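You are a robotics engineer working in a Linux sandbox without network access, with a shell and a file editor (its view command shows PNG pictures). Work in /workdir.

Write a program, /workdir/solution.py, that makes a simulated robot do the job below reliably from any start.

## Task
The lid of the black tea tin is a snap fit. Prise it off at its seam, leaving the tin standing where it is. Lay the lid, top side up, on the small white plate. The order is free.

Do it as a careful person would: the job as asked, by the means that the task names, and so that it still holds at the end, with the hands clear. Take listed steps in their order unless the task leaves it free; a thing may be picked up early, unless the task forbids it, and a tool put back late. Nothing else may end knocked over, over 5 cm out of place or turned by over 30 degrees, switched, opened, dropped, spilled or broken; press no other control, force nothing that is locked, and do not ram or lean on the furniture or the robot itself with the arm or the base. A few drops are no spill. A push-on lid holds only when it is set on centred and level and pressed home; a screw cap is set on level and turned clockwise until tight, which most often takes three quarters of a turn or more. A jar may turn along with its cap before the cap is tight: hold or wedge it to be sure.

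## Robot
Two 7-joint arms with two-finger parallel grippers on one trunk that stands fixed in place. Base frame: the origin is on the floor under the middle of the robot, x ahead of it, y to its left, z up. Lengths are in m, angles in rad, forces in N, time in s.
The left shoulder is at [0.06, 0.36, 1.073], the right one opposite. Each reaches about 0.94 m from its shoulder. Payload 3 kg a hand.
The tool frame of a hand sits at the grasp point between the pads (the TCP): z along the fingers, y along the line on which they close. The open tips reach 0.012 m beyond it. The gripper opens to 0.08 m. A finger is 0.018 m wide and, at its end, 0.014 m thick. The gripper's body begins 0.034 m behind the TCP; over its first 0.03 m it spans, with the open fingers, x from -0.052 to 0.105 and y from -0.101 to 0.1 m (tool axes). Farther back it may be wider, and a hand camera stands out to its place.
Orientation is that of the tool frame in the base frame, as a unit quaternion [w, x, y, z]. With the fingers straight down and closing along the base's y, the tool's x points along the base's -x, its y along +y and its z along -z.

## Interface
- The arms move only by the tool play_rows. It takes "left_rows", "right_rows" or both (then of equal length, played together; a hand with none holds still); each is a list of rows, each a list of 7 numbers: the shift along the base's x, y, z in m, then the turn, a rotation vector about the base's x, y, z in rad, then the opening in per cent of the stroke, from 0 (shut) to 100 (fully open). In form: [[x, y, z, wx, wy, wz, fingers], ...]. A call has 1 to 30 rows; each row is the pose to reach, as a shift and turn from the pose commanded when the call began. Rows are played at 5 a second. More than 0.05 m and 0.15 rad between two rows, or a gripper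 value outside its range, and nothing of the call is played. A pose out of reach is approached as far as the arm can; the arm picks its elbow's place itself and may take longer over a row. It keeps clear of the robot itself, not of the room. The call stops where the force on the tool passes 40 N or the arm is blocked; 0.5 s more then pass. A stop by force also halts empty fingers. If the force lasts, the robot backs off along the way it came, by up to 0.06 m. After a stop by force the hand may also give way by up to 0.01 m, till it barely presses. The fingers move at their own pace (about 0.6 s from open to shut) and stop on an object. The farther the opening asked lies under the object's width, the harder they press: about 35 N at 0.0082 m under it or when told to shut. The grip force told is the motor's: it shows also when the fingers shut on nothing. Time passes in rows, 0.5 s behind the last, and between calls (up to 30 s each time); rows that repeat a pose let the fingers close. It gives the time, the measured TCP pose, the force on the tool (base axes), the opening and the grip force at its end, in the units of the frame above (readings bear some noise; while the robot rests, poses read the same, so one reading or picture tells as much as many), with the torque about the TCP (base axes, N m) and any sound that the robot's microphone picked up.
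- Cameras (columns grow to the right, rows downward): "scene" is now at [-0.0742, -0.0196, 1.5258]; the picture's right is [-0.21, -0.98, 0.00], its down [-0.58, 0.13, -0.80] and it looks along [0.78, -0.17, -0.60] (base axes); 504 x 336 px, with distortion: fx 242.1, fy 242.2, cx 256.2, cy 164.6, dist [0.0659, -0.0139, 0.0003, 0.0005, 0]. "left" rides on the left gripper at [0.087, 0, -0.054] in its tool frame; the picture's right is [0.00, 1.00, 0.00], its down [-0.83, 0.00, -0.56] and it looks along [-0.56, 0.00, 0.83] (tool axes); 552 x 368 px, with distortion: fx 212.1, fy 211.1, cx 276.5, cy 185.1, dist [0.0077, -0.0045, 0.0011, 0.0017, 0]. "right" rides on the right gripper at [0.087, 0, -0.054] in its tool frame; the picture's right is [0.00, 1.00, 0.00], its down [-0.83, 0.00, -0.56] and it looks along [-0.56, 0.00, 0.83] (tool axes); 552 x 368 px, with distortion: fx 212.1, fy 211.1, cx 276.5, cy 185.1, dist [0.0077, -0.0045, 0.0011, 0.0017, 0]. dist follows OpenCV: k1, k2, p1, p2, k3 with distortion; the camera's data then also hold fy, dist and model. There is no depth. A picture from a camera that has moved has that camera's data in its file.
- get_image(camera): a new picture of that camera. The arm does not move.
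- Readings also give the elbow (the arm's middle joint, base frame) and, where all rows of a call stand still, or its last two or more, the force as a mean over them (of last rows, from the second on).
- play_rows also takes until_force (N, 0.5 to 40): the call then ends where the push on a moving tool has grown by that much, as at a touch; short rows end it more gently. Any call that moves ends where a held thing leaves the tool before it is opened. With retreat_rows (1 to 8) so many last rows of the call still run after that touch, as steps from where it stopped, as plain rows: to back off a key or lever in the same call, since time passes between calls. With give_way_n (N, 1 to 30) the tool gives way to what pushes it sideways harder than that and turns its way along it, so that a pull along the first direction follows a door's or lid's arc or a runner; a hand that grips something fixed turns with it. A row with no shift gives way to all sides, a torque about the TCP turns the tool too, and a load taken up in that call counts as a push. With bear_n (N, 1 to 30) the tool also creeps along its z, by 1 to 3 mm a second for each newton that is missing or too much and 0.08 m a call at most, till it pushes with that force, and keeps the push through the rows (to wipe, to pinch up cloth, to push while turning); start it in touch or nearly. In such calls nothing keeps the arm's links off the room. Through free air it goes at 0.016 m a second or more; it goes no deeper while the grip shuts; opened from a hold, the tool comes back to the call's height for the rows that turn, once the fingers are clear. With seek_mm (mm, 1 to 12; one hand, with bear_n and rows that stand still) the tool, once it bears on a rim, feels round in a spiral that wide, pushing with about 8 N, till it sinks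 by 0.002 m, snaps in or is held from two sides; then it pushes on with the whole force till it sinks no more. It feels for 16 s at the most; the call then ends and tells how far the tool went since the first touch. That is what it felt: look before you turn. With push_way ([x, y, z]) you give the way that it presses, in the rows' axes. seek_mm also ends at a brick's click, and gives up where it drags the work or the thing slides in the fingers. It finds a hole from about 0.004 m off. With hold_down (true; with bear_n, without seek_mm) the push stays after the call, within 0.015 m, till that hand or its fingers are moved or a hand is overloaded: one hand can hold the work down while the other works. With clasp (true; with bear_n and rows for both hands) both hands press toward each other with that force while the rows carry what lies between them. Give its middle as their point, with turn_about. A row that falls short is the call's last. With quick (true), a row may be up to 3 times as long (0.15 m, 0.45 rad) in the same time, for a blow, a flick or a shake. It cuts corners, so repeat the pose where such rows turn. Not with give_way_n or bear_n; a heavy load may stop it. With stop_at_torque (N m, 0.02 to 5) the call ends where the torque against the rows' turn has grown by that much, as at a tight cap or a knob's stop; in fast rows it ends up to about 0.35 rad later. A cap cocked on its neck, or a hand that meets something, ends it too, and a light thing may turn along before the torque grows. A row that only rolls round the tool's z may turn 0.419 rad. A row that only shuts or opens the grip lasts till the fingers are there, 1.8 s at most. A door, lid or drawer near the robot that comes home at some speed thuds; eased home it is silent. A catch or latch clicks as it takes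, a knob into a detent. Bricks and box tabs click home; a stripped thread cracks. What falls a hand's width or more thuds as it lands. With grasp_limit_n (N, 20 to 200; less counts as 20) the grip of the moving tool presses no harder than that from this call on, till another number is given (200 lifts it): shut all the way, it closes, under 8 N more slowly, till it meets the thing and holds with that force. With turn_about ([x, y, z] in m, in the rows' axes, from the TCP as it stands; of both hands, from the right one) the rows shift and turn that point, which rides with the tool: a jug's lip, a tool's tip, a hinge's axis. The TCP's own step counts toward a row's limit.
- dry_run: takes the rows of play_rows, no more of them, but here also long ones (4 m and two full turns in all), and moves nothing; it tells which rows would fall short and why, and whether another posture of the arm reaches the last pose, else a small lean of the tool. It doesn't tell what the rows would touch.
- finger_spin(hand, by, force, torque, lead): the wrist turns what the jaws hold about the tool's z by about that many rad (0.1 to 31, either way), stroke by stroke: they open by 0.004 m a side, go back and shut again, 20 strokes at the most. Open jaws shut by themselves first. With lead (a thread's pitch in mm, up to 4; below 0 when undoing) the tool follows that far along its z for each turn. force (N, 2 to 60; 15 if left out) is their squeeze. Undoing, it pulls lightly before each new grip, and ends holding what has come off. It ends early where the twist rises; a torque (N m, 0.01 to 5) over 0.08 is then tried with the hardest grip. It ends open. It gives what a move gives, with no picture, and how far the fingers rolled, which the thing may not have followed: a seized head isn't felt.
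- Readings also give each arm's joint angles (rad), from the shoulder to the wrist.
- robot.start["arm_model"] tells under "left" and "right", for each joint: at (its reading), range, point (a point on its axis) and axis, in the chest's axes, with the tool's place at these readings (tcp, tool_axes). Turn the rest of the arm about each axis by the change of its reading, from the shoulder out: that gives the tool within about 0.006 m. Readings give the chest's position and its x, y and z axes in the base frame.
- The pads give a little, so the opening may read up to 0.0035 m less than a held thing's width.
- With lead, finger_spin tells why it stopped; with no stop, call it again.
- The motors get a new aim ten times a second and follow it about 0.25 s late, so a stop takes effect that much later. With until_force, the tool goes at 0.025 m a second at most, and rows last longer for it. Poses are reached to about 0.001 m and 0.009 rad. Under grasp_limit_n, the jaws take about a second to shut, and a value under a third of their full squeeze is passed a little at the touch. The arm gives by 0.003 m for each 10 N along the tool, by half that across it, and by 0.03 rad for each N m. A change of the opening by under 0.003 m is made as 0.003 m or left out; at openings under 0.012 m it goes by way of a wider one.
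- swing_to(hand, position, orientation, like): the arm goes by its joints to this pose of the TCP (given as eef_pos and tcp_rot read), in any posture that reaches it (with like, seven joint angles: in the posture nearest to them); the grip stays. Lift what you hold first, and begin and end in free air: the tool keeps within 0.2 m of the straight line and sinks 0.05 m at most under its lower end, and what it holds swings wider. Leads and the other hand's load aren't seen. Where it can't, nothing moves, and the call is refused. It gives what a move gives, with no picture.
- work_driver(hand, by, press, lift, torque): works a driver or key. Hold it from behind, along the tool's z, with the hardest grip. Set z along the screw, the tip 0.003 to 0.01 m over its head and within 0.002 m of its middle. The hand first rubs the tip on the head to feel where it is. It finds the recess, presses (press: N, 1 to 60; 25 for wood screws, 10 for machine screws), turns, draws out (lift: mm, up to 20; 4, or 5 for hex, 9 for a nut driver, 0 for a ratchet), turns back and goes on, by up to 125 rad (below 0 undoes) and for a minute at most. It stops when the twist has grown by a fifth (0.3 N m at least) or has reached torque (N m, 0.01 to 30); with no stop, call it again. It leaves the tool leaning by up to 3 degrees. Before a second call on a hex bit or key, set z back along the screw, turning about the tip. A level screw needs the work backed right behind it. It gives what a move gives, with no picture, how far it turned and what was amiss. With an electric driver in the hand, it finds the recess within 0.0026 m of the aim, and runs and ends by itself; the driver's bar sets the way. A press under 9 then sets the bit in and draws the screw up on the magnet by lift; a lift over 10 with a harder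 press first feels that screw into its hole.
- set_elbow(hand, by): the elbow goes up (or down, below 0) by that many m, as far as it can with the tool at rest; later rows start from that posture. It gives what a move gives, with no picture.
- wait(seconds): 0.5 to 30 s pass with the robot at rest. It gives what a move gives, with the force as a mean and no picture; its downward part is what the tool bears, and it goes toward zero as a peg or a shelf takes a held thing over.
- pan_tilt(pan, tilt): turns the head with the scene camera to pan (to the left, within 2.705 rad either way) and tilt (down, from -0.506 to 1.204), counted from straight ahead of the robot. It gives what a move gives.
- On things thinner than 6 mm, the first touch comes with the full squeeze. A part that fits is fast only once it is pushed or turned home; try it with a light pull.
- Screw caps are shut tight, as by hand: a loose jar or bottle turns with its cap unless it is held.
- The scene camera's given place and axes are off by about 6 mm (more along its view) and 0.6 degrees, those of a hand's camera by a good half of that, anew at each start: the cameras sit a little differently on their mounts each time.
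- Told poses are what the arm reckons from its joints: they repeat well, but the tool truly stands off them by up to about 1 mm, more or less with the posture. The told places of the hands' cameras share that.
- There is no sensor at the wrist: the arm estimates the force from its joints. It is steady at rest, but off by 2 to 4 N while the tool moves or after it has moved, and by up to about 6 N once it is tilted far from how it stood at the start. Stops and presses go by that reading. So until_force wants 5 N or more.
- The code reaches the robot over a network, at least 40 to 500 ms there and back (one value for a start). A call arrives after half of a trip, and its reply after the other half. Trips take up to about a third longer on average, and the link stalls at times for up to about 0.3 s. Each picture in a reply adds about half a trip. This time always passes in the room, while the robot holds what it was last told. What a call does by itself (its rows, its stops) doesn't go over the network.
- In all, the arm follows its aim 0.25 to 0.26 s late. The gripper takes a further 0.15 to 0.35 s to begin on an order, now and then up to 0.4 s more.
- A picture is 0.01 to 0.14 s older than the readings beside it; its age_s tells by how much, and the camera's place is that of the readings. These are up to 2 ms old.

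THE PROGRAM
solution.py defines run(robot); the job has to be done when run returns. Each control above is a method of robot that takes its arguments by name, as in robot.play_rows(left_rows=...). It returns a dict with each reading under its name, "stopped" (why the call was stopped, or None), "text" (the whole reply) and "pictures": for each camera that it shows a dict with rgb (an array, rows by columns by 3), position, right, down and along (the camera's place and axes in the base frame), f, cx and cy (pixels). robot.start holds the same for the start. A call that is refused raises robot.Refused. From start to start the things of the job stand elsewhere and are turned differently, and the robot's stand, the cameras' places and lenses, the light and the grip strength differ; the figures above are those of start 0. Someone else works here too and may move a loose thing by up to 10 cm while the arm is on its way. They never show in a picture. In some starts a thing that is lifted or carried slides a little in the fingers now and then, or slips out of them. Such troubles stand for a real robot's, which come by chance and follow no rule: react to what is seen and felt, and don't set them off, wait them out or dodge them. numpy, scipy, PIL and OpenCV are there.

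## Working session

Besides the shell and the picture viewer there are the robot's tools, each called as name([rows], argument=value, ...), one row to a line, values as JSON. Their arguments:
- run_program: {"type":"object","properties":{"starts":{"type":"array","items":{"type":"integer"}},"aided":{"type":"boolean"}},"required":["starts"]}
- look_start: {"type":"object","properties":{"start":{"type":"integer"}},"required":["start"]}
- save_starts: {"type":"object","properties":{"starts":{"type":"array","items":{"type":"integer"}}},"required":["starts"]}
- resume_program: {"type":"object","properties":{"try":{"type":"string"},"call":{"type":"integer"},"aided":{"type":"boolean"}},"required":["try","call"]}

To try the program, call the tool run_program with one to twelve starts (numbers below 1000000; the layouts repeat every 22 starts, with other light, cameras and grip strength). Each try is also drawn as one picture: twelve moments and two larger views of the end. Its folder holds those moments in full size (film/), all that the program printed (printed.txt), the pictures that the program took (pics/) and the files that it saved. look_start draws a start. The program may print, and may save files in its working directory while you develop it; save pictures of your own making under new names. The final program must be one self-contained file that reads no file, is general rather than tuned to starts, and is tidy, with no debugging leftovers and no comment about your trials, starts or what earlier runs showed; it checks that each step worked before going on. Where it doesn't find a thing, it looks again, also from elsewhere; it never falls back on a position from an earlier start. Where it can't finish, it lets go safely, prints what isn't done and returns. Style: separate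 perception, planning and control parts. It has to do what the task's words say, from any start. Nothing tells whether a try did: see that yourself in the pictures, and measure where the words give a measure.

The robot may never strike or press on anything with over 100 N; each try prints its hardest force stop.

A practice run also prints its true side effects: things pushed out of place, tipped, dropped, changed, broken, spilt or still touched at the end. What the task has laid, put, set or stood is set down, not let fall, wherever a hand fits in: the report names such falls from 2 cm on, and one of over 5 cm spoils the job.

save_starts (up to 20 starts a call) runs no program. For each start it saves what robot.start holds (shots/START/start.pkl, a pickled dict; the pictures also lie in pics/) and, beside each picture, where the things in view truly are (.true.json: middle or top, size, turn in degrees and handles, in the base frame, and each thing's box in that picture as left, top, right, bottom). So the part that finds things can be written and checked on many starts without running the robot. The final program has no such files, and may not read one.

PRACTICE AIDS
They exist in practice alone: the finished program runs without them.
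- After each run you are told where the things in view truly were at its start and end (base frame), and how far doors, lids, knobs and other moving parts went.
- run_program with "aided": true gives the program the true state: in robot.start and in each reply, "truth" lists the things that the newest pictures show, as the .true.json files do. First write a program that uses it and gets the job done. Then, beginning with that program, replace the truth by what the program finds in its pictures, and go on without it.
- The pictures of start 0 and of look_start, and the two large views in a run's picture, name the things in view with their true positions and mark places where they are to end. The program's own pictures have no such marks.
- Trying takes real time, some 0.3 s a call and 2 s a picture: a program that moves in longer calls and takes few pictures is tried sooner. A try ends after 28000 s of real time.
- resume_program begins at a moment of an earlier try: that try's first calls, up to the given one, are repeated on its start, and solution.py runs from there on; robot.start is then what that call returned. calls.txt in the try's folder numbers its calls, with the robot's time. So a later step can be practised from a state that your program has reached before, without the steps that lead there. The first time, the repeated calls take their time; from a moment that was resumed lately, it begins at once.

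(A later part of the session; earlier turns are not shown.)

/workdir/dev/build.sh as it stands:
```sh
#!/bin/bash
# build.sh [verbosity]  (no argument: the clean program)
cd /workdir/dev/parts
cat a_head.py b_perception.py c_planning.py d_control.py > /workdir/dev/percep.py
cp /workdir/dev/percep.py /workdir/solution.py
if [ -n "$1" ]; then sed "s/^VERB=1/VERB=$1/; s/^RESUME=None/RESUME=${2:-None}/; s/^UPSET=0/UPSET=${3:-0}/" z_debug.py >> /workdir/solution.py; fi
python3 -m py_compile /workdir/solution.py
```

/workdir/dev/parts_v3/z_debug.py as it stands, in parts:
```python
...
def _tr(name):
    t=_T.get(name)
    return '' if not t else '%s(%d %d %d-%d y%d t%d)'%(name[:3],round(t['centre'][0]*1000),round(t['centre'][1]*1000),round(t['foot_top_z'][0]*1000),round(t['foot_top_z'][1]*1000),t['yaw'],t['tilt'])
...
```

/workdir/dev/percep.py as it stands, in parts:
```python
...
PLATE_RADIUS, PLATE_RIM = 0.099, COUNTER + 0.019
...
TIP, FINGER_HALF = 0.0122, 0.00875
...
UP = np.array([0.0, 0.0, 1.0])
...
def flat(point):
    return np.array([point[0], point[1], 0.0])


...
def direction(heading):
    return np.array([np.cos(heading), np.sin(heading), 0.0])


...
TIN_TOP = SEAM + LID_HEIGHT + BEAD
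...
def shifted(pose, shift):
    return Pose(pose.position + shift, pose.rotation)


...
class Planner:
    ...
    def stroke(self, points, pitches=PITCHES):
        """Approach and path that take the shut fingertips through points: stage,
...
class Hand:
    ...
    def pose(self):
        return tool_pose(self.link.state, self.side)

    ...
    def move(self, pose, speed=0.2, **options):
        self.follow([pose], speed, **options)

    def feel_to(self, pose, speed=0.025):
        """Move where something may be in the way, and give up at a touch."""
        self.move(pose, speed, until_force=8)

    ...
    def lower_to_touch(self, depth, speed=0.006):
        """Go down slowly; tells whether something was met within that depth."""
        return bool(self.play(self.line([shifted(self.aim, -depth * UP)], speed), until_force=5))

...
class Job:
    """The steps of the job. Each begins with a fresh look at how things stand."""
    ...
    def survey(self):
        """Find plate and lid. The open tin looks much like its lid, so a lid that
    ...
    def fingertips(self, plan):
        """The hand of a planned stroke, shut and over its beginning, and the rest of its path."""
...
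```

```bash
cd /workdir; for d in runs/04[1-9]* runs/05* runs/060*; do [ -f $d/log.txt ] || continue; a=$(grep -m1 "heard: pop" $d/log.txt | sed -E 's/ +#([0-9]+).*(lid\(.*)/\1 \2/'); j0=$(grep -m1 "jaws 0" $d/log.txt | awk '{print $1,$6}'); b=$(grep -m1 "jaws 95" $d/log.txt | sed -E 's/ +#([0-9]+).*(lid\(.*)/\1 \2/'); c=$(grep -m1 "stage carry" $d/log.txt | sed -E 's/.*(lid\(.*)/\1/'); echo "$(basename $d) $j0 | $a | $b | $c"; done | grep "lid(" | sed -E 's/lid\(//g; s/_start/ /' | cut -c1-130 | tail -75
```

```text
041 20 #17 g26 | 19 805 -290 989-1007 y20 t0) | 23 805 -290 989-1010 y21 t2) | 805 -290 989-1007 y22 t0)
041 24 #18 g32 | 20 711 -148 989-1007 y-57 t0) | 24 711 -149 989-1010 y-56 t2) | 711 -148 989-1007 y-57 t0)
041 25 #18 g38 | 21 738 -21 989-1008 y21 t0) | 25 739 -21 989-1010 y18 t2) | 739 -21 989-1007 y18 t0)
041 27 #17 g29 | 18 727 -117 989-1008 y135 t0) | 22 727 -117 989-1011 y135 t2) | 727 -117 989-1007 y135 t0)
041 28 #18 g38 | 20 811 -63 989-1008 y20 t0) | 24 811 -62 988-1010 y21 t2) | 811 -62 989-1007 y21 t0)
041 29 #18 g37 | 20 749 -297 988-1008 y161 t1) | 24 750 -297 989-1010 y161 t2) | 749 -296 989-1007 y162 t0)
041 30 #17 g33 | 20 817 -174 989-1008 y-124 t0) | 24 819 -174 989-1010 y-122 t2) | 817 -174 989-1007 y-122 t0)
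041 31 #16 g32 | 18 667 94 989-1007 y-137 t0) | 22 667 93 989-1010 y-135 t2) | 667 93 989-1007 y-135 t0)
041 32 #17 g29 | 19 830 -31 989-1008 y53 t1) | 23 830 -31 989-1011 y53 t3) | 829 -31 989-1007 y53 t0)
041 33 #19 g35 | 21 724 -128 988-1007 y149 t1) | 25 723 -128 989-1010 y149 t2) | 723 -129 989-1007 y149 t0)
041 34 #18 g38 | 20 677 -78 989-1007 y36 t0) | 24 678 -78 989-1010 y35 t2) | 678 -77 989-1007 y35 t0)
041 35 #17 g23 | 20 835 -182 989-1007 y73 t0) | 24 835 -182 989-1009 y73 t2) | 835 -182 989-1007 y73 t0)
046 27 #9 g23 |  |  | 708 102 890-908 y19 t0)
047 20 #8 g21 |  |  | 708 -96 890-908 y173 t0)
048 27 #9 g23 |  |  | 819 -12 890-908 y-30 t180)
049 36 #17 g38 | 19 786 -74 989-1008 y-131 t0) | 23 786 -74 989-1010 y-132 t2) | 785 -75 989-1007 y-132 t0)
049 37 #17 g37 | 19 805 -251 989-1008 y137 t0) | 23 805 -251 989-1010 y138 t2) | 804 -252 989-1007 y138 t0)
049 38 #17 g34 | 18 962 -272 988-1008 y-53 t2) | 22 961 -272 989-1011 y-53 t2) | 960 -272 989-1007 y-56 t0)
049 39 #17 g40 | 19 625 -212 989-1008 y107 t1) | 23 624 -212 989-1011 y109 t3) | 624 -212 989-1007 y110 t0)
049 40 #17 g33 | 19 790 -118 989-1008 y-3 t0) | 23 790 -118 989-1011 y-2 t2) | 790 -118 989-1007 y-2 t0)
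049 41 #17 g44 | 19 661 -231 989-1008 y140 t1) | 23 661 -232 988-1011 y142 t2) | 661 -233 989-1007 y142 t0)
049 42 #17 g43 | 19 805 -290 989-1007 y22 t0) | 23 805 -290 989-1010 y19 t2) | 805 -290 989-1007 y19 t0)
049 43 #16 g30 | 18 752 -170 989-1008 y170 t0) | 22 752 -170 989-1011 y171 t2) | 752 -170 989-1007 y173 t0)
049 44 #18 g40 | 19 653 -298 989-1008 y-156 t1) | 23 653 -297 989-1012 y-156 t3) | 653 -296 989-1007 y-157 t0)
049 45 #17 g26 | 19 741 -35 989-1008 y179 t0) | 23 742 -34 989-1010 y179 t2) | 741 -35 989-1007 y179 t0)
049 46 #18 g39 | 19 712 -150 988-1008 y-57 t1) | 23 711 -148 989-1010 y-57 t2) | 711 -148 989-1007 y-57 t0)
049 47 #18 g32 | 20 738 -21 989-1008 y19 t0) | 24 738 -21 989-1010 y20 t2) | 738 -21 989-1007 y20 t0)
050 49 #27 g24 | 29 727 -117 989-1008 y135 t0) | 33 728 -118 989-1010 y136 t2) | 727 -118 989-1007 y136 t0)
050 50 #29 g23 | 31 810 -63 989-1007 y23 t0) | 35 811 -63 989-1009 y22 t2) | 811 -63 989-1007 y21 t0)
050 52 #54 g45 | 56 818 -172 988-1008 y-122 t1) | 60 819 -173 989-1010 y-120 t2) | 819 -174 989-1007 y-120 t0)
050 55 #27 g45 | 29 723 -128 989-1009 y149 t1) | 33 723 -129 989-1012 y149 t4) | 723 -129 989-1007 y148 t0)
051 49 #27 g24 | 29 727 -117 989-1008 y134 t0) | 33 728 -118 989-1010 y136 t2) | 727 -118 989-1007 y136 t0)
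051 50 #29 g25 | 31 810 -63 989-1008 y24 t0) | 35 811 -63 989-1010 y23 t2) | 811 -62 989-1007 y23 t0)
051 52 #33 g45 | 35 818 -173 989-1008 y-122 t1) | 39 818 -174 989-1011 y-121 t3) | 818 -174 989-1007 y-121 t0)
051 55 #27 g45 | 29 723 -128 989-1009 y151 t1) | 33 723 -128 989-1012 y149 t3) | 723 -128 989-1007 y148 t0)
053 1002 #18 g42 | 20 677 -78 989-1008 y35 t0) | 24 677 -78 989-1011 y34 t2) | 677 -78 989-1007 y34 t0)
053 1010 #17 g44 | 19 805 -290 989-1008 y20 t0) | 23 805 -289 989-1011 y20 t3) | 805 -289 989-1007 y20 t0)
058 34 #18 g37 | 20 678 -78 989-1008 y35 t0) | 24 678 -78 989-1010 y34 t2) | 678 -77 989-1007 y34 t0)
058 36 #17 g38 | 19 785 -74 989-1008 y-132 t0) | 23 785 -74 989-1010 y-133 t2) | 785 -74 989-1007 y-133 t0)
058 39 #17 g40 | 19 625 -213 989-1009 y107 t1) | 23 624 -212 989-1011 y109 t2) | 624 -212 989-1007 y109 t0)
058 46 #18 g39 | 20 713 -150 989-1009 y-57 t1) | 24 712 -151 987-1012 y-57 t3) | 712 -151 989-1007 y-57 t0)
059 1002 #18 g41 | 20 678 -79 989-1008 y37 t1) | 24 677 -78 989-1008 y37 t0) | 677 -78 989-1007 y36 t0)
059 1010 #17 g43 | 18 805 -290 988-1007 y20 t1) | 22 805 -289 989-1010 y20 t2) | 805 -289 989-1007 y20 t0)
059 34 #20 g37 | 22 678 -78 989-1008 y35 t0) | 26 678 -78 989-1010 y37 t2) | 678 -78 989-1007 y38 t0)
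059 39 #17 g40 | 19 624 -213 989-1008 y109 t0) | 23 625 -212 989-1011 y107 t2) | 625 -211 989-1007 y107 t0)
059 40 #17 g33 | 19 791 -119 989-1008 y-3 t1) | 23 790 -118 988-1011 y-3 t3) | 790 -118 989-1007 y-3 t0)
059 44 #18 g40 | 19 653 -298 989-1009 y-155 t1) | 23 653 -298 989-1011 y-155 t3) | 653 -298 989-1007 y-155 t0)
059 46 #18 g39 | 20 712 -150 989-1009 y-57 t1) | 24 711 -149 988-1011 y-57 t3) | 711 -148 989-1007 y-56 t0)
059 47 #20 g32 | 21 738 -21 989-1008 y19 t0) | 25 738 -21 989-1010 y20 t2) | 738 -21 989-1007 y19 t0)
060 1002 #18 g41 | 20 678 -78 989-1008 y36 t1) | 24 677 -78 989-1010 y38 t2) | 677 -78 989-1007 y38 t0)
060 1010 #19 g42 | 21 806 -289 989-1008 y20 t0) | 25 806 -290 989-1011 y21 t2) | 805 -289 989-1007 y21 t0)
060 34 #18 g36 | 20 678 -77 989-1007 y35 t0) | 24 677 -78 989-1010 y37 t2) | 677 -77 989-1007 y37 t0)
060 39 #17 g40 | 19 625 -213 989-1009 y106 t1) | 23 624 -212 989-1011 y107 t3) | 624 -212 989-1007 y108 t0)
060 40 #17 g33 | 19 790 -118 989-1008 y-4 t0) | 23 790 -119 988-1011 y-3 t2) | 790 -119 989-1007 y-2 t0)
060 44 #18 g40 | 19 653 -298 989-1008 y-152 t1) | 23 653 -298 989-1011 y-155 t3) | 653 -297 989-1007 y-155 t0)
060 46 #18 g39 | 20 712 -149 989-1009 y-57 t1) | 24 711 -150 988-1012 y-57 t3) | 711 -150 989-1007 y-57 t0)
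060 47 #22 g32 | 24 737 -21 989-1008 y19 t0) | 28 739 -24 987-1022 y20 t13) | 739 -24 987-1022 y20 t13)
```

```bash
cd /workdir; OMP_NUM_THREADS=1 python3 dev/vv.py 060_start47:4,8,9,11; sed -n 18,34p runs/060_start47/calls.txt | cut -c1-260
```

```text
18 36.0 s play_rows
19 36.2 s get_image
20 38.6 s play_rows
21 39.9 s play_rows
22 42.1 s play_rows
23 43.6 s play_rows
24 45.2 s play_rows
25 46.7 s play_rows
26 48.2 s play_rows
27 49.4 s play_rows
28 51.8 s play_rows
29 53.1 s play_rows
30 54.9 s play_rows
31 56.6 s play_rows
32 57.8 s play_rows
33 60.1 s play_rows
34 63.0 s play_rows
```

View /workdir/pics/vv.png

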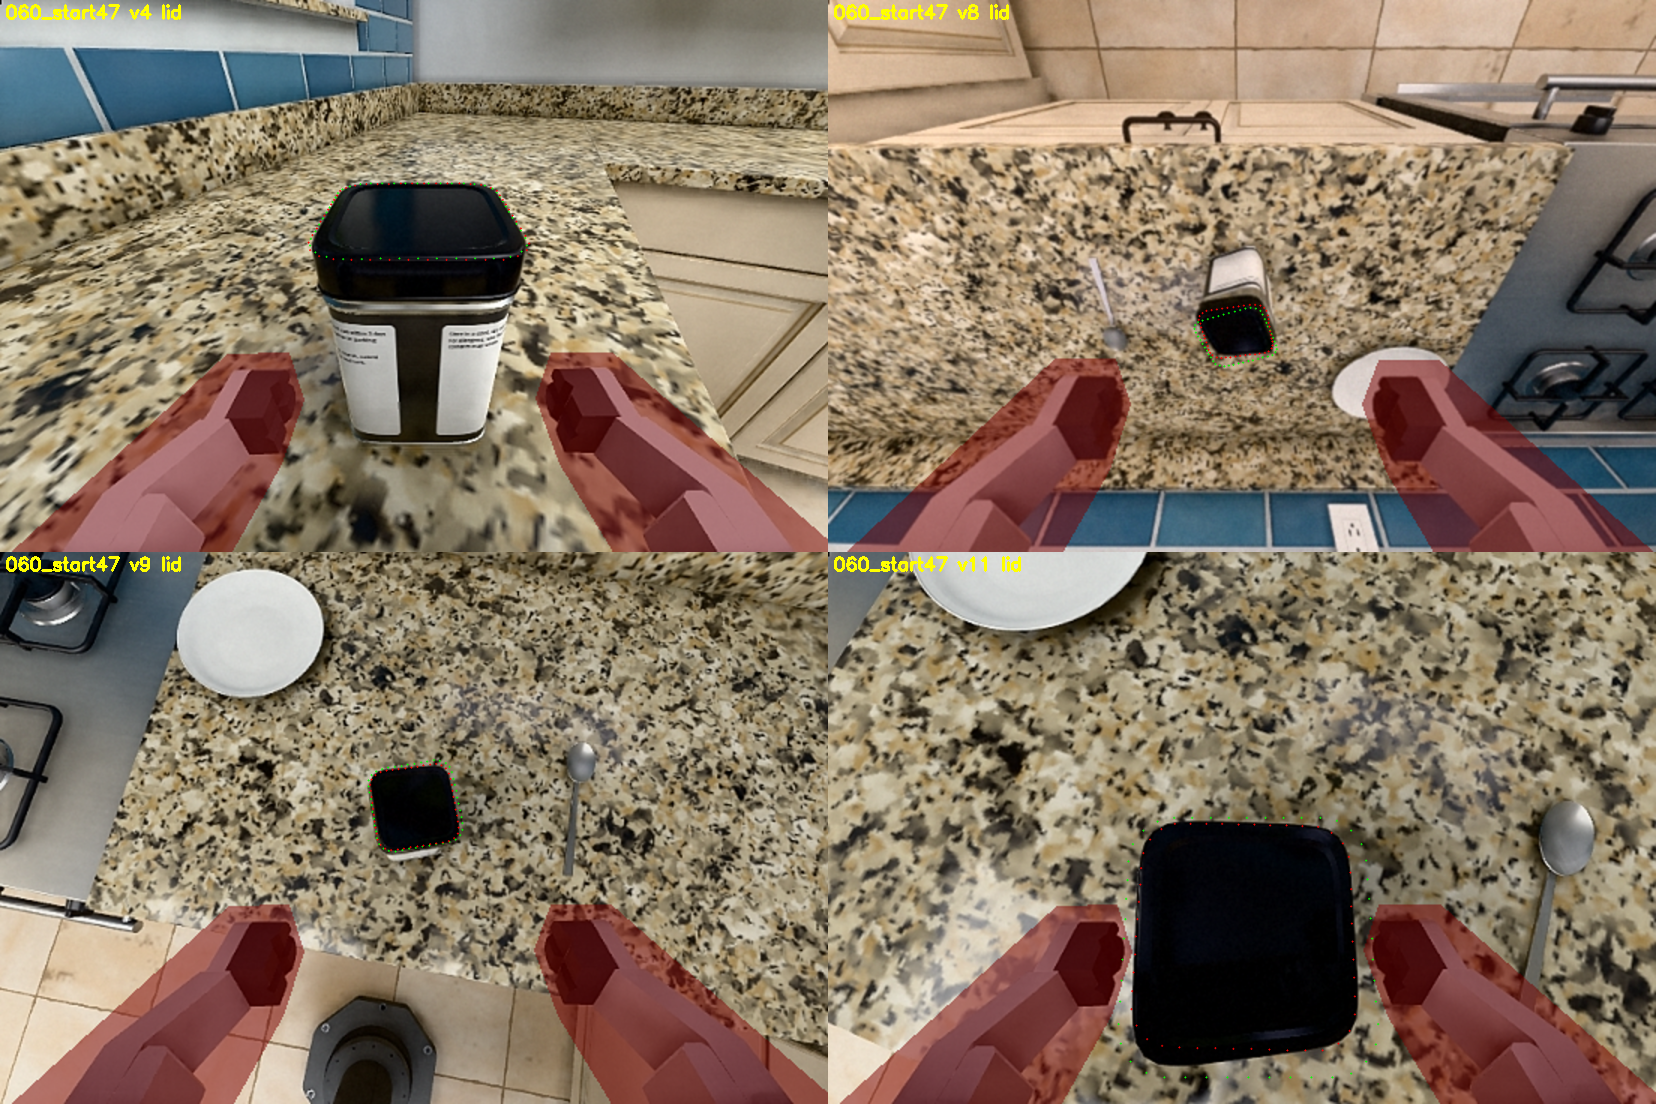

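```bash
cd /workdir; cat > solution.py <<'E'
import numpy as np
def run(robot):
    s=robot.start
    for t in s.get('truth',[]):
        if t['name'] in('lid','tea tin'): print(t['name'],np.round(t['centre'],4),t['foot_top_z'],t['yaw'],t['tilt'])
    print({k:s[k] for k in s if k.startswith('left') and 'joint' not in k})
E
ls runs/060_start47; ls runs/060_start47/pics | sed -n 1,60p | tr '\n' ' '
```

```text
calls.txt
film
film.png
log.txt
pics
printed.txt
solution.py
views.pkl
000_left.json 000_left.png 000_right.json 000_right.png 000_scene.json 000_scene.png 004_scene.json 004_scene.png 006_left.json 006_left.png 010_right.json 010_right.png 014_left.json 014_left.png 021_left.json 021_left.png 024_left.json 024_left.png 046_scene.json 046_scene.png 048_left.json 048_left.png 052_right.json 052_right.png 056_left.json 056_left.png 060_right.json 060_right.png 063_right.json 063_right.png 067_left.json 067_left.png 069_left.json 069_left.png 072_left.json 072_left.png 080_left.json 080_left.png 092_left.json 092_left.png 103_scene.json 103_scene.png 105_left.json 105_left.png 109_right.json 109_right.png 112_left.json 112_left.png 116_right.json 116_right.png 120_left.json 120_left.png 123_right.json 123_right.png 127_left.json 127_left.png 131_right.json 131_right.png 134_left.json 134_left.png 
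```

resume_program(try="060_start47", call=26, aided=true)

```text
start 47: the program ran to its end; ended at 48 s after 0 calls; force stops 0; side effects: tea tin is still touched; tea tin/cap is still touched; picture: runs/061_start47/film.png
truly, at the start (base frame, m): tea tin middle [0.737, -0.021, 0.946], turned 20.0 degrees; lid middle [0.737, -0.021, 0.997], turned 20.0 degrees; side plate middle [0.969, 0.244, 0.9], turned -52.0 degrees; table spoon middle [0.802, -0.226, 0.895], turned -90.0 degrees; gas range oven dial middle [0.555, 0.447, 0.803], turned to 0.0 degrees (shut 0.0, open 260.0)
truly, at the end (base frame, m): tea tin middle [0.738, -0.021, 0.947], turned 20.0 degrees; lid middle [0.738, -0.022, 1.0], turned 20.0 degrees; side plate middle [0.969, 0.244, 0.9], turned -52.0 degrees; pot cabinet drawer middle [0.762, -0.118, 0.762], slid to 0.0 (shut 0.0, open 0.39); table spoon middle [0.802, -0.226, 0.895], turned -90.0 degrees
truly, parts that move: gas range oven dial turns from 0 (shut) to 260 (open) degrees: 0 at the start, 0 to 0 on the way, 0 at the end; pot cabinet drawer slides from 0 (shut) to 390 (open) mm: 0 at the start, 0 to 0 on the way, 0 at the end
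tea tin [ 0.738 -0.021  0.946] [0.89, 1.003] 20.0 0
lid [ 0.738 -0.022  1.   ] [0.989, 1.011] 20.0 2
{'left_eef_pos': [0.729, 0.0009, 0.9812], 'left_tcp_rot': [0.314, 0.686, -0.48, 0.448], 'left_wrist_force': [-3.3, 4.4, 0.1], 'left_torque': [-0.89, -0.11, -0.29], 'left_opening': 0.0734, 'left_grasp_force': 32.1, 'left_elbow': [0.28, 0.2621, 1.2941]}
```

resume_program(try="060_start47", call=27, aided=true)

```text
start 47: the program ran to its end; ended at 50 s after 0 calls; force stops 0; side effects: tea tin is still touched; tea tin/cap is still touched; picture: runs/062_start47/film.png
truly, at the start (base frame, m): tea tin middle [0.737, -0.021, 0.946], turned 20.0 degrees; lid middle [0.737, -0.021, 0.997], turned 20.0 degrees; side plate middle [0.969, 0.244, 0.9], turned -52.0 degrees; table spoon middle [0.802, -0.226, 0.895], turned -90.0 degrees; gas range oven dial middle [0.555, 0.447, 0.803], turned to 0.0 degrees (shut 0.0, open 260.0)
truly, at the end (base frame, m): tea tin middle [0.738, -0.021, 0.947], turned 20.0 degrees; lid middle [0.738, -0.022, 1.0], turned 20.0 degrees; side plate middle [0.969, 0.244, 0.9], turned -52.0 degrees; pot cabinet drawer middle [0.762, -0.118, 0.762], slid to 0.0 (shut 0.0, open 0.39); table spoon middle [0.802, -0.226, 0.895], turned -90.0 degrees
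truly, parts that move: gas range oven dial turns from 0 (shut) to 260 (open) degrees: 0 at the start, 0 to 0 on the way, 0 at the end; pot cabinet drawer slides from 0 (shut) to 390 (open) mm: 0 at the start, 0 to 0 on the way, 0 at the end
tea tin [ 0.738 -0.021  0.947] [0.89, 1.003] 20.0 0
lid [ 0.738 -0.022  1.   ] [0.989, 1.011] 20.0 3
{'left_eef_pos': [0.7289, 0.0008, 0.9812], 'left_tcp_rot': [0.314, 0.686, -0.479, 0.449], 'left_wrist_force': [-1.3, 3.0, -5.6], 'left_torque': [-1.0, -0.26, -0.28], 'left_opening': 0.0733, 'left_grasp_force': 32.1, 'left_elbow': [0.28, 0.2621, 1.2941]}
```

resume_program(try="060_start47", call=37, aided=true)

```text
start 47: the program ran to its end; ended at 70 s after 0 calls; force stops 0; side effects: none; picture: runs/063_start47/film.png
truly, at the start (base frame, m): tea tin middle [0.737, -0.021, 0.946], turned 20.0 degrees; lid middle [0.737, -0.021, 0.997], turned 20.0 degrees; side plate middle [0.969, 0.244, 0.9], turned -52.0 degrees; table spoon middle [0.802, -0.226, 0.895], turned -90.0 degrees; gas range oven dial middle [0.555, 0.447, 0.803], turned to 0.0 degrees (shut 0.0, open 260.0)
truly, at the end (base frame, m): tea tin middle [0.738, -0.021, 0.946], turned 20.0 degrees; lid middle [0.739, -0.024, 1.004], turned 20.0 degrees; side plate middle [0.969, 0.244, 0.9], turned -52.0 degrees
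truly, parts that move: gas range oven dial turns from 0 (shut) to 260 (open) degrees: 0 at the start, 0 to 0 on the way, 0 at the end; pot cabinet drawer slides from 0 (shut) to 390 (open) mm: 0 at the start, 0 to 0 on the way, 0 at the end
tea tin [ 0.738 -0.021  0.946] [0.89, 1.003] 20.0 0
lid [ 0.739 -0.024  1.004] [0.987, 1.022] 20.0 13
{'left_eef_pos': [0.7125, 0.2626, 1.2191], 'left_tcp_rot': [-0.002, 0.0, 1.0, 0.001], 'left_wrist_force': [0.1, -0.2, -0.8], 'left_torque': [-0.07, -0.13, 0.1], 'left_opening': 0.0794, 'left_grasp_force': 0.1, 'left_elbow': [0.248, 0.331, 1.339]}
```

```bash
cd /workdir; dev/build.sh 2 "(0.738,-0.021)"; cat >> solution.py <<'E'

def _exp(robot):
    job=Job(robot); T=lambda s:print(s,_tr('lid'),_tr('tea tin'),job.link.lid_loose,np.round(hand.link.state[hand.side+'_wrist_force'],1),'tipz %.4f'%(hand.pose.position+hand.pose.rotation@[-FINGER_HALF,0,TIP])[2])
    job.survey()
    top=flat(job.lid.centre)+TIN_TOP*UP
    with job.fingertips(job.plan.stroke([top])) as (hand,(low,)):
        T('over')
        hand.feel_to(shifted(low,0.02*UP)); T('near')
        print(hand.lower_to_touch(0.025)); T('touch')
        a=hand.aim
        hand.move(shifted(a,-0.002*UP),0.01); T('press')
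        a=hand.aim
        for ang in (0,90,180,270,360):
            hand.move(shifted(a,0.004*direction(np.radians(ang-70))),0.01); T('rub %d'%ang)
        hand.move(a,0.01); T('back')
    T('end')
_run=_exp
E
```

```text
(no output)
```

resume_program(try="060_start47", call=34, aided=true)

```text
start 47: the program ran to its end; ended at 174 s after 49 calls; force stops 0; side effects: none; picture: runs/064_start47/film.png
truly, at the start (base frame, m): tea tin middle [0.737, -0.021, 0.946], turned 20.0 degrees; lid middle [0.737, -0.021, 0.997], turned 20.0 degrees; side plate middle [0.969, 0.244, 0.9], turned -52.0 degrees; table spoon middle [0.802, -0.226, 0.895], turned -90.0 degrees; gas range oven dial middle [0.555, 0.447, 0.803], turned to 0.0 degrees (shut 0.0, open 260.0)
truly, at the end (base frame, m): tea tin middle [0.737, -0.022, 0.946], turned 20.0 degrees; lid middle [0.738, -0.025, 1.004], turned 20.0 degrees; side plate middle [0.969, 0.244, 0.9], turned -52.0 degrees; table spoon middle [0.802, -0.226, 0.895], turned -90.0 degrees; pot cabinet drawer middle [0.762, -0.118, 0.762], slid to 0.0 (shut 0.0, open 0.39)
truly, parts that move: gas range oven dial turns from 0 (shut) to 260 (open) degrees: 0 at the start, 0 to 0 on the way, 0 at the end; pot cabinet drawer slides from 0 (shut) to 390 (open) mm: 0 at the start, 0 to 0 on the way, 0 at the end
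over lid(739 -24 987-1022 y20 t13) tea(738 -21 890-1003 y20 t0) True [ 1.2 -1.7 -1.4] tipz 1.0578
near lid(739 -24 987-1022 y20 t13) tea(738 -21 890-1003 y20 t0) True [ 1.9 -0.3 -3.4] tipz 1.0272
True
touch lid(739 -24 987-1022 y20 t13) tea(738 -21 890-1003 y20 t0) True [ 2.6 -1.1 -1.3] tipz 1.0164
press lid(739 -24 987-1022 y20 t13) tea(738 -21 890-1003 y20 t0) True [ 2.2 -1.2  0.7] tipz 1.0160
rub 0 lid(740 -26 987-1023 y20 t14) tea(738 -22 890-1004 y20 t1) True [1.3 1.5 1.1] tipz 1.0167
rub 90 lid(742 -23 986-1024 y20 t13) tea(739 -21 890-1005 y20 t2) True [ 0.8 -1.  -0.3] tipz 1.0167
rub 180 lid(738 -21 989-1022 y20 t11) tea(737 -20 890-1005 y20 t1) True [ 4.1 -2.5  1.4] tipz 1.0165
rub 270 lid(736 -25 987-1024 y20 t13) tea(736 -22 890-1005 y20 t1) True [ 3.6 -0.2  1.9] tipz 1.0167
rub 360 lid(739 -27 986-1023 y20 t13) tea(737 -22 890-1004 y20 t1) True [0.6 1.  1. ] tipz 1.0162
back lid(739 -25 987-1022 y20 t12) tea(737 -21 890-1004 y20 t1) True [ 0.5 -2.4  1.2] tipz 1.0160
end lid(738 -25 987-1022 y20 t13) tea(737 -22 890-1003 y20 t0) True [ 1.6 -0.9 -1.3] tipz 1.1859
troubles 0
```

```bash
cd /workdir; cat > dev/x1.py <<'E'

def _exp(robot):
    job=Job(robot); T=lambda s:print(s,_tr('lid'),_tr('tea tin'),job.link.lid_loose,np.round(hand.link.state[hand.side+'_wrist_force'],1),'tipz %.4f'%(hand.pose.position+hand.pose.rotation@[-FINGER_HALF,0,TIP])[2])
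    job.plan.plate=np.array([.969,.244,PLATE_RIM])
    back=-direction(np.radians(-70))
    top=np.array([.739,-.024,TIN_TOP])+OFF*back
    with job.fingertips(job.plan.stroke([top])) as (hand,(low,)):
        hand.feel_to(shifted(low,0.025*UP)); T('near')
        print(hand.lower_to_touch(0.03)); T('touch')
        a=hand.aim
        for s in STEPS:
            try: hand.move(shifted(a,s[0]*back+s[1]*UP),0.01)
            except Trouble as e: print(e)
            T(str(s))
    T('end')
_run=_exp
E
x(){ dev/build.sh 2 "(0.738,-0.021)"; echo "OFF=$1; STEPS=$2" >> solution.py; cat dev/x1.py >> solution.py; }; x 0.025 "[(0,-.002),(0,-.004),(0,-.006),(0,-.008),(0,-.010)]"
```

```text
(no output)
```

resume_program(try="060_start47", call=34, aided=true)

```text
start 47: the program ran to its end; ended at 96 s after 15 calls; force stops 0; side effects: none; picture: runs/065_start47/film.png
truly, at the start (base frame, m): tea tin middle [0.737, -0.021, 0.946], turned 20.0 degrees; lid middle [0.737, -0.021, 0.997], turned 20.0 degrees; side plate middle [0.969, 0.244, 0.9], turned -52.0 degrees; table spoon middle [0.802, -0.226, 0.895], turned -90.0 degrees; gas range oven dial middle [0.555, 0.447, 0.803], turned to 0.0 degrees (shut 0.0, open 260.0)
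truly, at the end (base frame, m): tea tin middle [0.738, -0.021, 0.946], turned 20.0 degrees; lid middle [0.739, -0.024, 1.004], turned 20.0 degrees; side plate middle [0.969, 0.244, 0.9], turned -52.0 degrees; table spoon middle [0.802, -0.226, 0.895], turned -90.0 degrees
truly, parts that move: gas range oven dial turns from 0 (shut) to 260 (open) degrees: 0 at the start, 0 to 0 on the way, 0 at the end; pot cabinet drawer slides from 0 (shut) to 390 (open) mm: 0 at the start, 0 to 0 on the way, 0 at the end
near lid(739 -24 987-1022 y20 t13) tea(738 -21 890-1003 y20 t0) True [-0.6  0.7  0.6] tipz 1.0318
True
touch lid(739 -24 987-1022 y20 t13) tea(738 -21 890-1003 y20 t0) True [-0.7  1.5  2.2] tipz 1.0207
(0, -0.002) lid(739 -24 987-1022 y20 t13) tea(738 -21 890-1003 y20 t0) True [-1.   1.8  4.2] tipz 1.0202
(0, -0.004) lid(739 -24 987-1022 y20 t13) tea(738 -21 890-1003 y20 t0) True [-1.8  2.   6.5] tipz 1.0197
(0, -0.006) lid(739 -24 987-1022 y20 t13) tea(738 -21 890-1003 y20 t0) True [-1.9  2.1  8.1] tipz 1.0194
(0, -0.008) lid(739 -24 987-1022 y20 t13) tea(738 -21 890-1003 y20 t0) True [-3.5  2.  17.8] tipz 1.0187
(0, -0.01) lid(739 -25 987-1022 y20 t13) tea(738 -21 890-1003 y20 t0) True [-3.4  2.9 27.8] tipz 1.0185
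end lid(739 -24 987-1022 y20 t13) tea(738 -21 890-1003 y20 t0) True [-0.3  0.5 -1.5] tipz 1.1869
troubles 0
```

```bash
cd /workdir; x(){ dev/build.sh 2 "(0.738,-0.021)"; echo "OFF=$1; STEPS=$2" >> solution.py; cat dev/x1.py >> solution.py; }; x 0.0 "[(0,-.002),(.003,-.002),(.006,-.002),(.009,-.002),(.012,-.002),(.006,-.002),(0,-.002)]"
```

```text
(no output)
```

resume_program(try="060_start47", call=34, aided=true)

```text
start 47: the program ran to its end; ended at 99 s after 17 calls; force stops 0; side effects: none; picture: runs/066_start47/film.png
truly, at the start (base frame, m): tea tin middle [0.737, -0.021, 0.946], turned 20.0 degrees; lid middle [0.737, -0.021, 0.997], turned 20.0 degrees; side plate middle [0.969, 0.244, 0.9], turned -52.0 degrees; table spoon middle [0.802, -0.226, 0.895], turned -90.0 degrees; gas range oven dial middle [0.555, 0.447, 0.803], turned to 0.0 degrees (shut 0.0, open 260.0)
truly, at the end (base frame, m): tea tin middle [0.738, -0.021, 0.946], turned 20.0 degrees; lid middle [0.738, -0.024, 1.004], turned 20.0 degrees; side plate middle [0.969, 0.244, 0.9], turned -52.0 degrees; table spoon middle [0.802, -0.226, 0.895], turned -90.0 degrees
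truly, parts that move: gas range oven dial turns from 0 (shut) to 260 (open) degrees: 0 at the start, 0 to 0 on the way, 0 at the end; pot cabinet drawer slides from 0 (shut) to 390 (open) mm: 0 at the start, 0 to 0 on the way, 0 at the end
near lid(739 -24 987-1022 y20 t13) tea(738 -21 890-1003 y20 t0) True [-0.5  0.9  0. ] tipz 1.0325
True
touch lid(739 -24 987-1022 y20 t13) tea(738 -21 890-1003 y20 t0) True [-0.4  0.3  1.9] tipz 1.0149
(0, -0.002) lid(739 -24 987-1022 y20 t13) tea(738 -21 890-1003 y20 t0) True [-0.8  0.7  3.9] tipz 1.0145
(0.003, -0.002) lid(738 -22 988-1022 y20 t11) tea(737 -20 890-1005 y20 t1) True [1.6 0.1 3.9] tipz 1.0148
(0.006, -0.002) lid(737 -20 990-1022 y20 t10) tea(737 -19 890-1006 y20 t2) True [1.6 0.4 3.9] tipz 1.0151
(0.009, -0.002) lid(736 -17 991-1022 y20 t9) tea(736 -18 890-1007 y20 t3) True [2.5 0.3 4.6] tipz 1.0155
(0.012, -0.002) lid(735 -15 993-1022 y20 t8) tea(736 -17 890-1008 y20 t5) True [ 1.8 -1.1  5.8] tipz 1.0161
(0.006, -0.002) lid(737 -20 990-1022 y20 t10) tea(737 -19 890-1006 y20 t2) True [0.9 0.2 4.6] tipz 1.0151
(0, -0.002) lid(739 -24 987-1022 y20 t13) tea(738 -21 890-1003 y20 t0) True [-1.4  1.3  3.7] tipz 1.0144
end lid(738 -24 987-1022 y20 t12) tea(738 -21 890-1003 y20 t0) True [-0.2  1.  -0.2] tipz 1.1857
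troubles 0
```

```bash
cd /workdir; awk '/#603 stage/,/#671 stage/' runs/060_start1010/log.txt | cut -c1-210; echo; awk '/#726 stage/,/CASE 3 ->/' runs/060_start40/log.txt | cut -c1-170 | head -30;  awk '/#811 stage/,/CASE 3 ->/' runs/060_start46/log.txt | cut -c1-170 | head -30
```

```text
#603 stage feel left heading -22 pitch 70 side_up None t1257 lid(843 40 890-908 y-3 t0)
  #605 jaws 0 left o0.0 g24 z1.1996 ez-0.4 ey0.3>0.3 Fz-1.9 lid(843 40 890-908 y-3 t0)
  #608 t1275 play_rows ['stopped in row 17 (left hand): the force on the tool changed by as much as was asked; the commanded pose now l'] lid(843 40 890-908 y-3 t0)
  #608 touch True tipz 0.9080 F [-0.6 -0.2 -0.4] lid(843 40 890-908 y-3 t0)
  #611 jaws 100 left o79.5 g0 z1.2001 ez0.1 ey1.1>1.1 Fz-1.6 lid(843 40 890-908 y-3 t0)
  #615 v124 find side plate camz 1.28: err -2.7 -0.1
  #617 v125 find lid camz 1.28: err -7.4 2.2 yaw -0.4
#617 stage slide left heading -22 pitch 70 side_up top t1293 lid(843 40 890-908 y-3 t0)
  #619 jaws 0 left o0.0 g34 z1.2000 ez0.0 ey0.0>0.1 Fz-1.8 lid(843 40 890-908 y-3 t0)
  #622 t1316 play_rows ['stopped in row 27 (left hand): the force on the tool changed by as much as was asked; the commanded pose now l'] lid(843 40 890-908 y-3 t0)
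  #622 touch True tipz 0.9082 F [0.1 0.4 0.3] lid(843 40 890-908 y-3 t0)
  #623 followed z0.9197 o0.0 F [ 0.3 -0.6 -1.5] lid(832 33 890-908 y-3 t0) sid(874 180 890-910 y51 t0)
  #626 jaws 100 left o80.0 g0 z1.2002 ez0.2 ey-0.3>-0.1 Fz-1.7 lid(832 33 890-908 y-3 t0)
  #630 v126 find side plate camz 1.28: err -4.2 -0.1
  #632 v127 find lid camz 1.28: err -5.2 0.1 yaw 1.8
#632 stage slide left heading -23 pitch 70 side_up top t1337 lid(832 33 890-908 y-3 t0)
  #634 jaws 0 left o0.0 g29 z1.1995 ez-0.5 ey0.2>0.2 Fz-2.1 lid(832 33 890-908 y-3 t0)
  #637 t1360 play_rows ['stopped in row 27 (left hand): the force on the tool changed by as much as was asked; the commanded pose now l'] lid(832 33 890-908 y-3 t0)
  #637 touch True tipz 0.9082 F [-1.3 -0.1 -1.9] lid(832 33 890-908 y-3 t0)
  #638 t1362 play_rows ['stops so far: 1, the hardest at 40 N', 'stopped in row 11 (left hand): the force on the tool passed its limit at 40 N (the readings are from after the'] lid(825 16 890-908 y-3 t0)
  #638 !! Trouble ('the left hand did not get where it should (stopped in row 11 (left hand): the force on the tool passed its limit at 40 N (the readings are from afte
  #638 followed z0.9228 o3.7 F [-0.2 -0.3  0.9] lid(825 16 890-908 y-3 t0) sid(874 180 890-910 y51 t0)
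  #639 t1364 play_rows ['stops so far: 1, the hardest at 40 N'] lid(825 16 890-908 y-3 t0)
  #640 t1367 play_rows ['stops so far: 1, the hardest at 40 N'] lid(825 16 890-908 y-3 t0)
  #641 t1370 play_rows ['stops so far: 1, the hardest at 40 N'] lid(825 16 890-908 y-3 t0)
  #641 jaws 100 left o80.0 g0 z1.1994 ez-0.6 ey-1.1>-1.1 Fz-1.1 lid(825 16 890-908 y-3 t0)
  #642 t1374 swing_to ['stops so far: 1, the hardest at 40 N'] lid(825 16 890-908 y-3 t0)
  #644 t1378 play_rows ['stops so far: 1, the hardest at 40 N'] lid(825 16 890-908 y-3 t0)
  #645 v128 find side plate camz 1.28: err -2.6 -0.4
  #646 t1381 play_rows ['stops so far: 1, the hardest at 40 N'] lid(825 16 890-908 y-3 t0)
  #647 v129 find lid camz 1.28: err -6.5 0.6 yaw 0.6
#647 stage carry left heading -2 pitch 70 side_up top t1381 lid(825 16 890-908 y-3 t0)
  #648 t1387 swing_to ['stops so far: 1, the hardest at 40 N'] lid(825 16 890-908 y-3 t0)
  #649 v130 find lid camz 1.29: err 1.8 -0.3 yaw -0.7
  #650 t1391 play_rows ['stops so far: 1, the hardest at 40 N'] lid(825 16 890-908 y-3 t0)
  #651 v131 find lid camz 1.06: err 1.8 0.1 yaw 0.0
  #652 t1394 play_rows ['stops so far: 1, the hardest at 40 N'] lid(825 16 890-908 y-3 t0)
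  #653 v132 find lid camz 1.02: err 1.4 -0.1 yaw 0.1
  #654 t1396 play_rows ['stops so far: 1, the hardest at 40 N'] lid(825 16 890-908 y-3 t0)
  #655 t1397 play_rows ['stops so far: 1, the hardest at 40 N'] lid(825 16 890-908 y-3 t0)
  #656 t1399 play_rows ['stops so far: 1, the hardest at 40 N'] lid(825 16 890-908 y-3 t0)
  #656 jaws 92 left o77.0 g25 z0.9209 ez0.0 ey0.1>0.1 Fz-1.7 lid(825 16 890-908 y-3 t0)
  #657 t1401 play_rows ['stops so far: 1, the hardest at 40 N'] lid(825 16 890-908 y-3 t0)
  #657 jaws 100 left o80.0 g0 z0.9209 ez0.0 ey0.1>0.1 Fz-1.6 lid(825 16 890-908 y-3 t0)
  #658 t1403 play_rows ['stops so far: 1, the hardest at 40 N'] lid(825 16 890-908 y-3 t0)
  #659 t1405 play_rows ['stops so far: 1, the hardest at 40 N'] lid(825 16 890-908 y-3 t0)
  #659 jaws 92 left o77.0 g21 z0.9197 ez1.3 ey0.2>0.2 Fz0.8 lid(825 16 890-908 y-3 t0)
  #660 t1407 play_rows ['stops so far: 1, the hardest at 40 N'] lid(825 16 890-908 y-3 t0)
  #660 jaws 0 left o76.7 g42 z0.9197 ez1.3 ey0.2>0.2 Fz1.0 lid(825 16 890-908 y-3 t0)
  #661 t1408 play_rows ['stops so far: 1, the hardest at 40 N'] lid(825 16 903-921 y-3 t0)
  #662 t1412 play_rows ['stops so far: 1, the hardest at 40 N', 'stopped in row 16 (left hand): the held thing left the tool; the commanded pose is now the measured one'] lid(870 181 896-914 y-12 t0)
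  #662 !! Trouble ('the left hand did not get where it should (stopped in row 16 (left hand): the held thing left the tool; the commanded pose is now the measured one)'
  #663 t1415 play_rows ['stops so far: 1, the hardest at 40 N'] lid(870 181 896-914 y-12 t0)
  #663 jaws 100 left o80.0 g0 z0.9539 ez0.0 ey0.0>0.2 Fz-0.7 lid(870 181 896-914 y-12 t0)
  #664 t1417 play_rows ['stops so far: 1, the hardest at 40 N'] lid(870 181 896-914 y-12 t0)
  #665 t1419 play_rows ['stops so far: 1, the hardest at 40 N'] lid(870 181 896-914 y-12 t0)
  #665 jaws 100 left o80.0 g0 z1.2002 ez0.2 ey-0.0>-0.0 Fz-1.7 lid(870 181 896-914 y-12 t0)
  #666 t1424 swing_to ['stops so far: 1, the hardest at 40 N'] lid(870 181 896-914 y-12 t0)
  #668 t1428 play_rows ['stops so far: 1, the hardest at 40 N'] lid(870 181 896-914 y-12 t0)
  #669 v133 find side plate camz 1.28: err -2.1 -0.8
  #670 t1430 play_rows ['stops so far: 1, the hardest at 40 N'] lid(870 181 896-914 y-12 t0)
  #671 v134 find lid camz 1.28: err -0.5 0.2 yaw -0.6
  #671 v135 find lid camz 1.28: err -4.7 0.6 yaw -0.6
#671 stage feel left heading -12 pitch 70 side_up None t1430 lid(870 181 896-914 y-12 t0)

#726 stage slide left heading -15 pitch 70 side_up top t1442 lid(880 142 890-908 y-19 t0)
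  #728 jaws 0 left o0.0 g25 z1.1997 ez-0.3 ey0.3>0.3 Fz1.0 lid(880 142 890-908 y-19 t0)
  #731 t1464 play_rows ['stopped in row 24 (left hand): the force on the tool changed by as much as was asked; the commanded pose now l'] lid(880 142 890-908 y-19 t0)
  #731 touch True tipz 0.9078 F [3.3 1.8 2. ] lid(880 142 890-908 y-19 t0)
  #732 followed z0.9224 o0.0 F [ 5.3 -0.4  6. ] lid(843 138 890-908 y-19 t0) sid(906 283 890-910 y-158 t0)
  #735 jaws 100 left o79.9 g0 z1.2001 ez0.1 ey-0.8>-0.6 Fz1.1 lid(843 138 890-908 y-19 t0)
  #739 v139 find side plate camz 1.27: err -1.3 -0.9
  #741 v140 find lid camz 1.27: err -2.9 -0.5 yaw 1.0
#741 stage slide left heading -16 pitch 80 side_up top t1484 lid(843 138 890-908 y-19 t0)
  #743 jaws 0 left o0.0 g26 z1.2005 ez0.5 ey0.1>0.1 Fz0.1 lid(843 138 890-908 y-19 t0)
  #746 t1506 play_rows ['stopped in row 26 (left hand): the force on the tool changed by as much as was asked; the commanded pose now l'] lid(843 138 890-908 y-19 t0)
  #746 touch True tipz 0.9078 F [3.1 0.2 2.2] lid(843 138 890-908 y-19 t0)
  #747 followed z0.9214 o0.0 F [5.2 1.5 6. ] lid(807 139 890-908 y-19 t0) sid(906 283 890-910 y-158 t0)
  #750 jaws 100 left o79.9 g0 z1.1999 ez-0.1 ey0.1>0.2 Fz1.0 lid(807 139 890-908 y-19 t0)
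  #754 v141 find side plate camz 1.27: err -0.2 -0.7
  #756 v142 find lid camz 1.27: err -3.5 -0.4 yaw -0.3
#756 stage carry left heading -19 pitch 70 side_up top t1526 lid(807 139 890-908 y-19 t0)
  #758 v143 find lid camz 1.28: err 0.8 0.7 yaw -0.1
  #760 v144 find lid camz 1.05: err 0.9 -0.2 yaw -0.3
  #762 v145 find lid camz 1.01: err 1.0 -0.5 yaw -0.0
  #769 jaws 92 left o76.9 g19 z0.9216 ez0.7 ey-0.3>-0.3 Fz0.5 lid(807 139 890-908 y-19 t0)
  #770 jaws 100 left o79.9 g0 z0.9216 ez0.7 ey-0.3>-0.3 Fz0.4 lid(807 139 890-908 y-19 t0)
  #772 jaws 92 left o77.0 g20 z0.9194 ez1.0 ey-0.3>-0.3 Fz0.8 lid(807 139 890-908 y-19 t0)
  #773 jaws 0 left o76.9 g32 z0.9194 ez1.0 ey-0.3>-0.3 Fz0.9 lid(807 139 890-908 y-19 t0)
  #776 v146 find side plate camz 1.03: err -0.0 -0.1
  #778 t1568 play_rows ['stopped in row 20 (left hand): the force on the tool changed by as much as was asked; the commanded pose now l'] lid(904 282 896-914 y-5 t0)
  #778 touch True tipz 0.9110 F [1.2 0.2 1.1] lid(904 282 896-914 y-5 t0)
  #779 jaws 100 left o79.9 g0 z0.9255 ez0.0 ey0.0>0.0 Fz0.6 lid(904 282 896-914 y-5 t0)
  #780 jaws 100 left o79.9 g0 z0.9412 ez-0.3 ey0.0>0.0 Fz0.8 lid(904 282 896-914 y-5 t0)
  #782 jaws 100 left o79.9 g0 z1.2007 ez0.7 ey-0.5>-0.5 Fz0.8 lid(904 282 896-914 y-5 t0)
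#811 stage slide left heading -61 pitch 38 side_up top t1882 lid(765 -76 890-908 y-35 t0)
  #814 jaws 0 left o0.0 g31 z1.2003 ez0.3 ey-0.3>-0.4 Fz-0.6 lid(765 -76 890-908 y-35 t0)
  #817 t1915 play_rows ['stopped in row 27 (left hand): the force on the tool changed by as much as was asked; the commanded pose now l'] lid(765 -76 890-908 y-35 t0)
  #817 touch True tipz 0.9077 F [-3.8  1.1  1.2] lid(765 -76 890-908 y-35 t0)
  #818 PLATE play_rows sid(719 55 890-910 y11 t0) lid(769 -80 890-908 y-38 t0)
  #818 followed z0.9219 o0.0 F [-4.8  0.1  3.5] lid(769 -80 890-908 y-38 t0) sid(719 55 890-910 y11 t0)
  #821 jaws 100 left o80.0 g0 z1.1997 ez-0.3 ey0.1>0.1 Fz-1.0 lid(769 -80 890-908 y-38 t0)
  #825 v167 find side plate camz 1.27: err -0.0 -1.0
  #828 v168 find lid camz 1.27: err -4.8 -0.8 yaw 0.2
  #828 !! Trouble ('no hand reaches the lid where it lies',)
CASE 3 -> no hand reaches the lid where it lies 301s plate moved 10 tin 0 lid(769 -80 890-908 y-38 t0)
```

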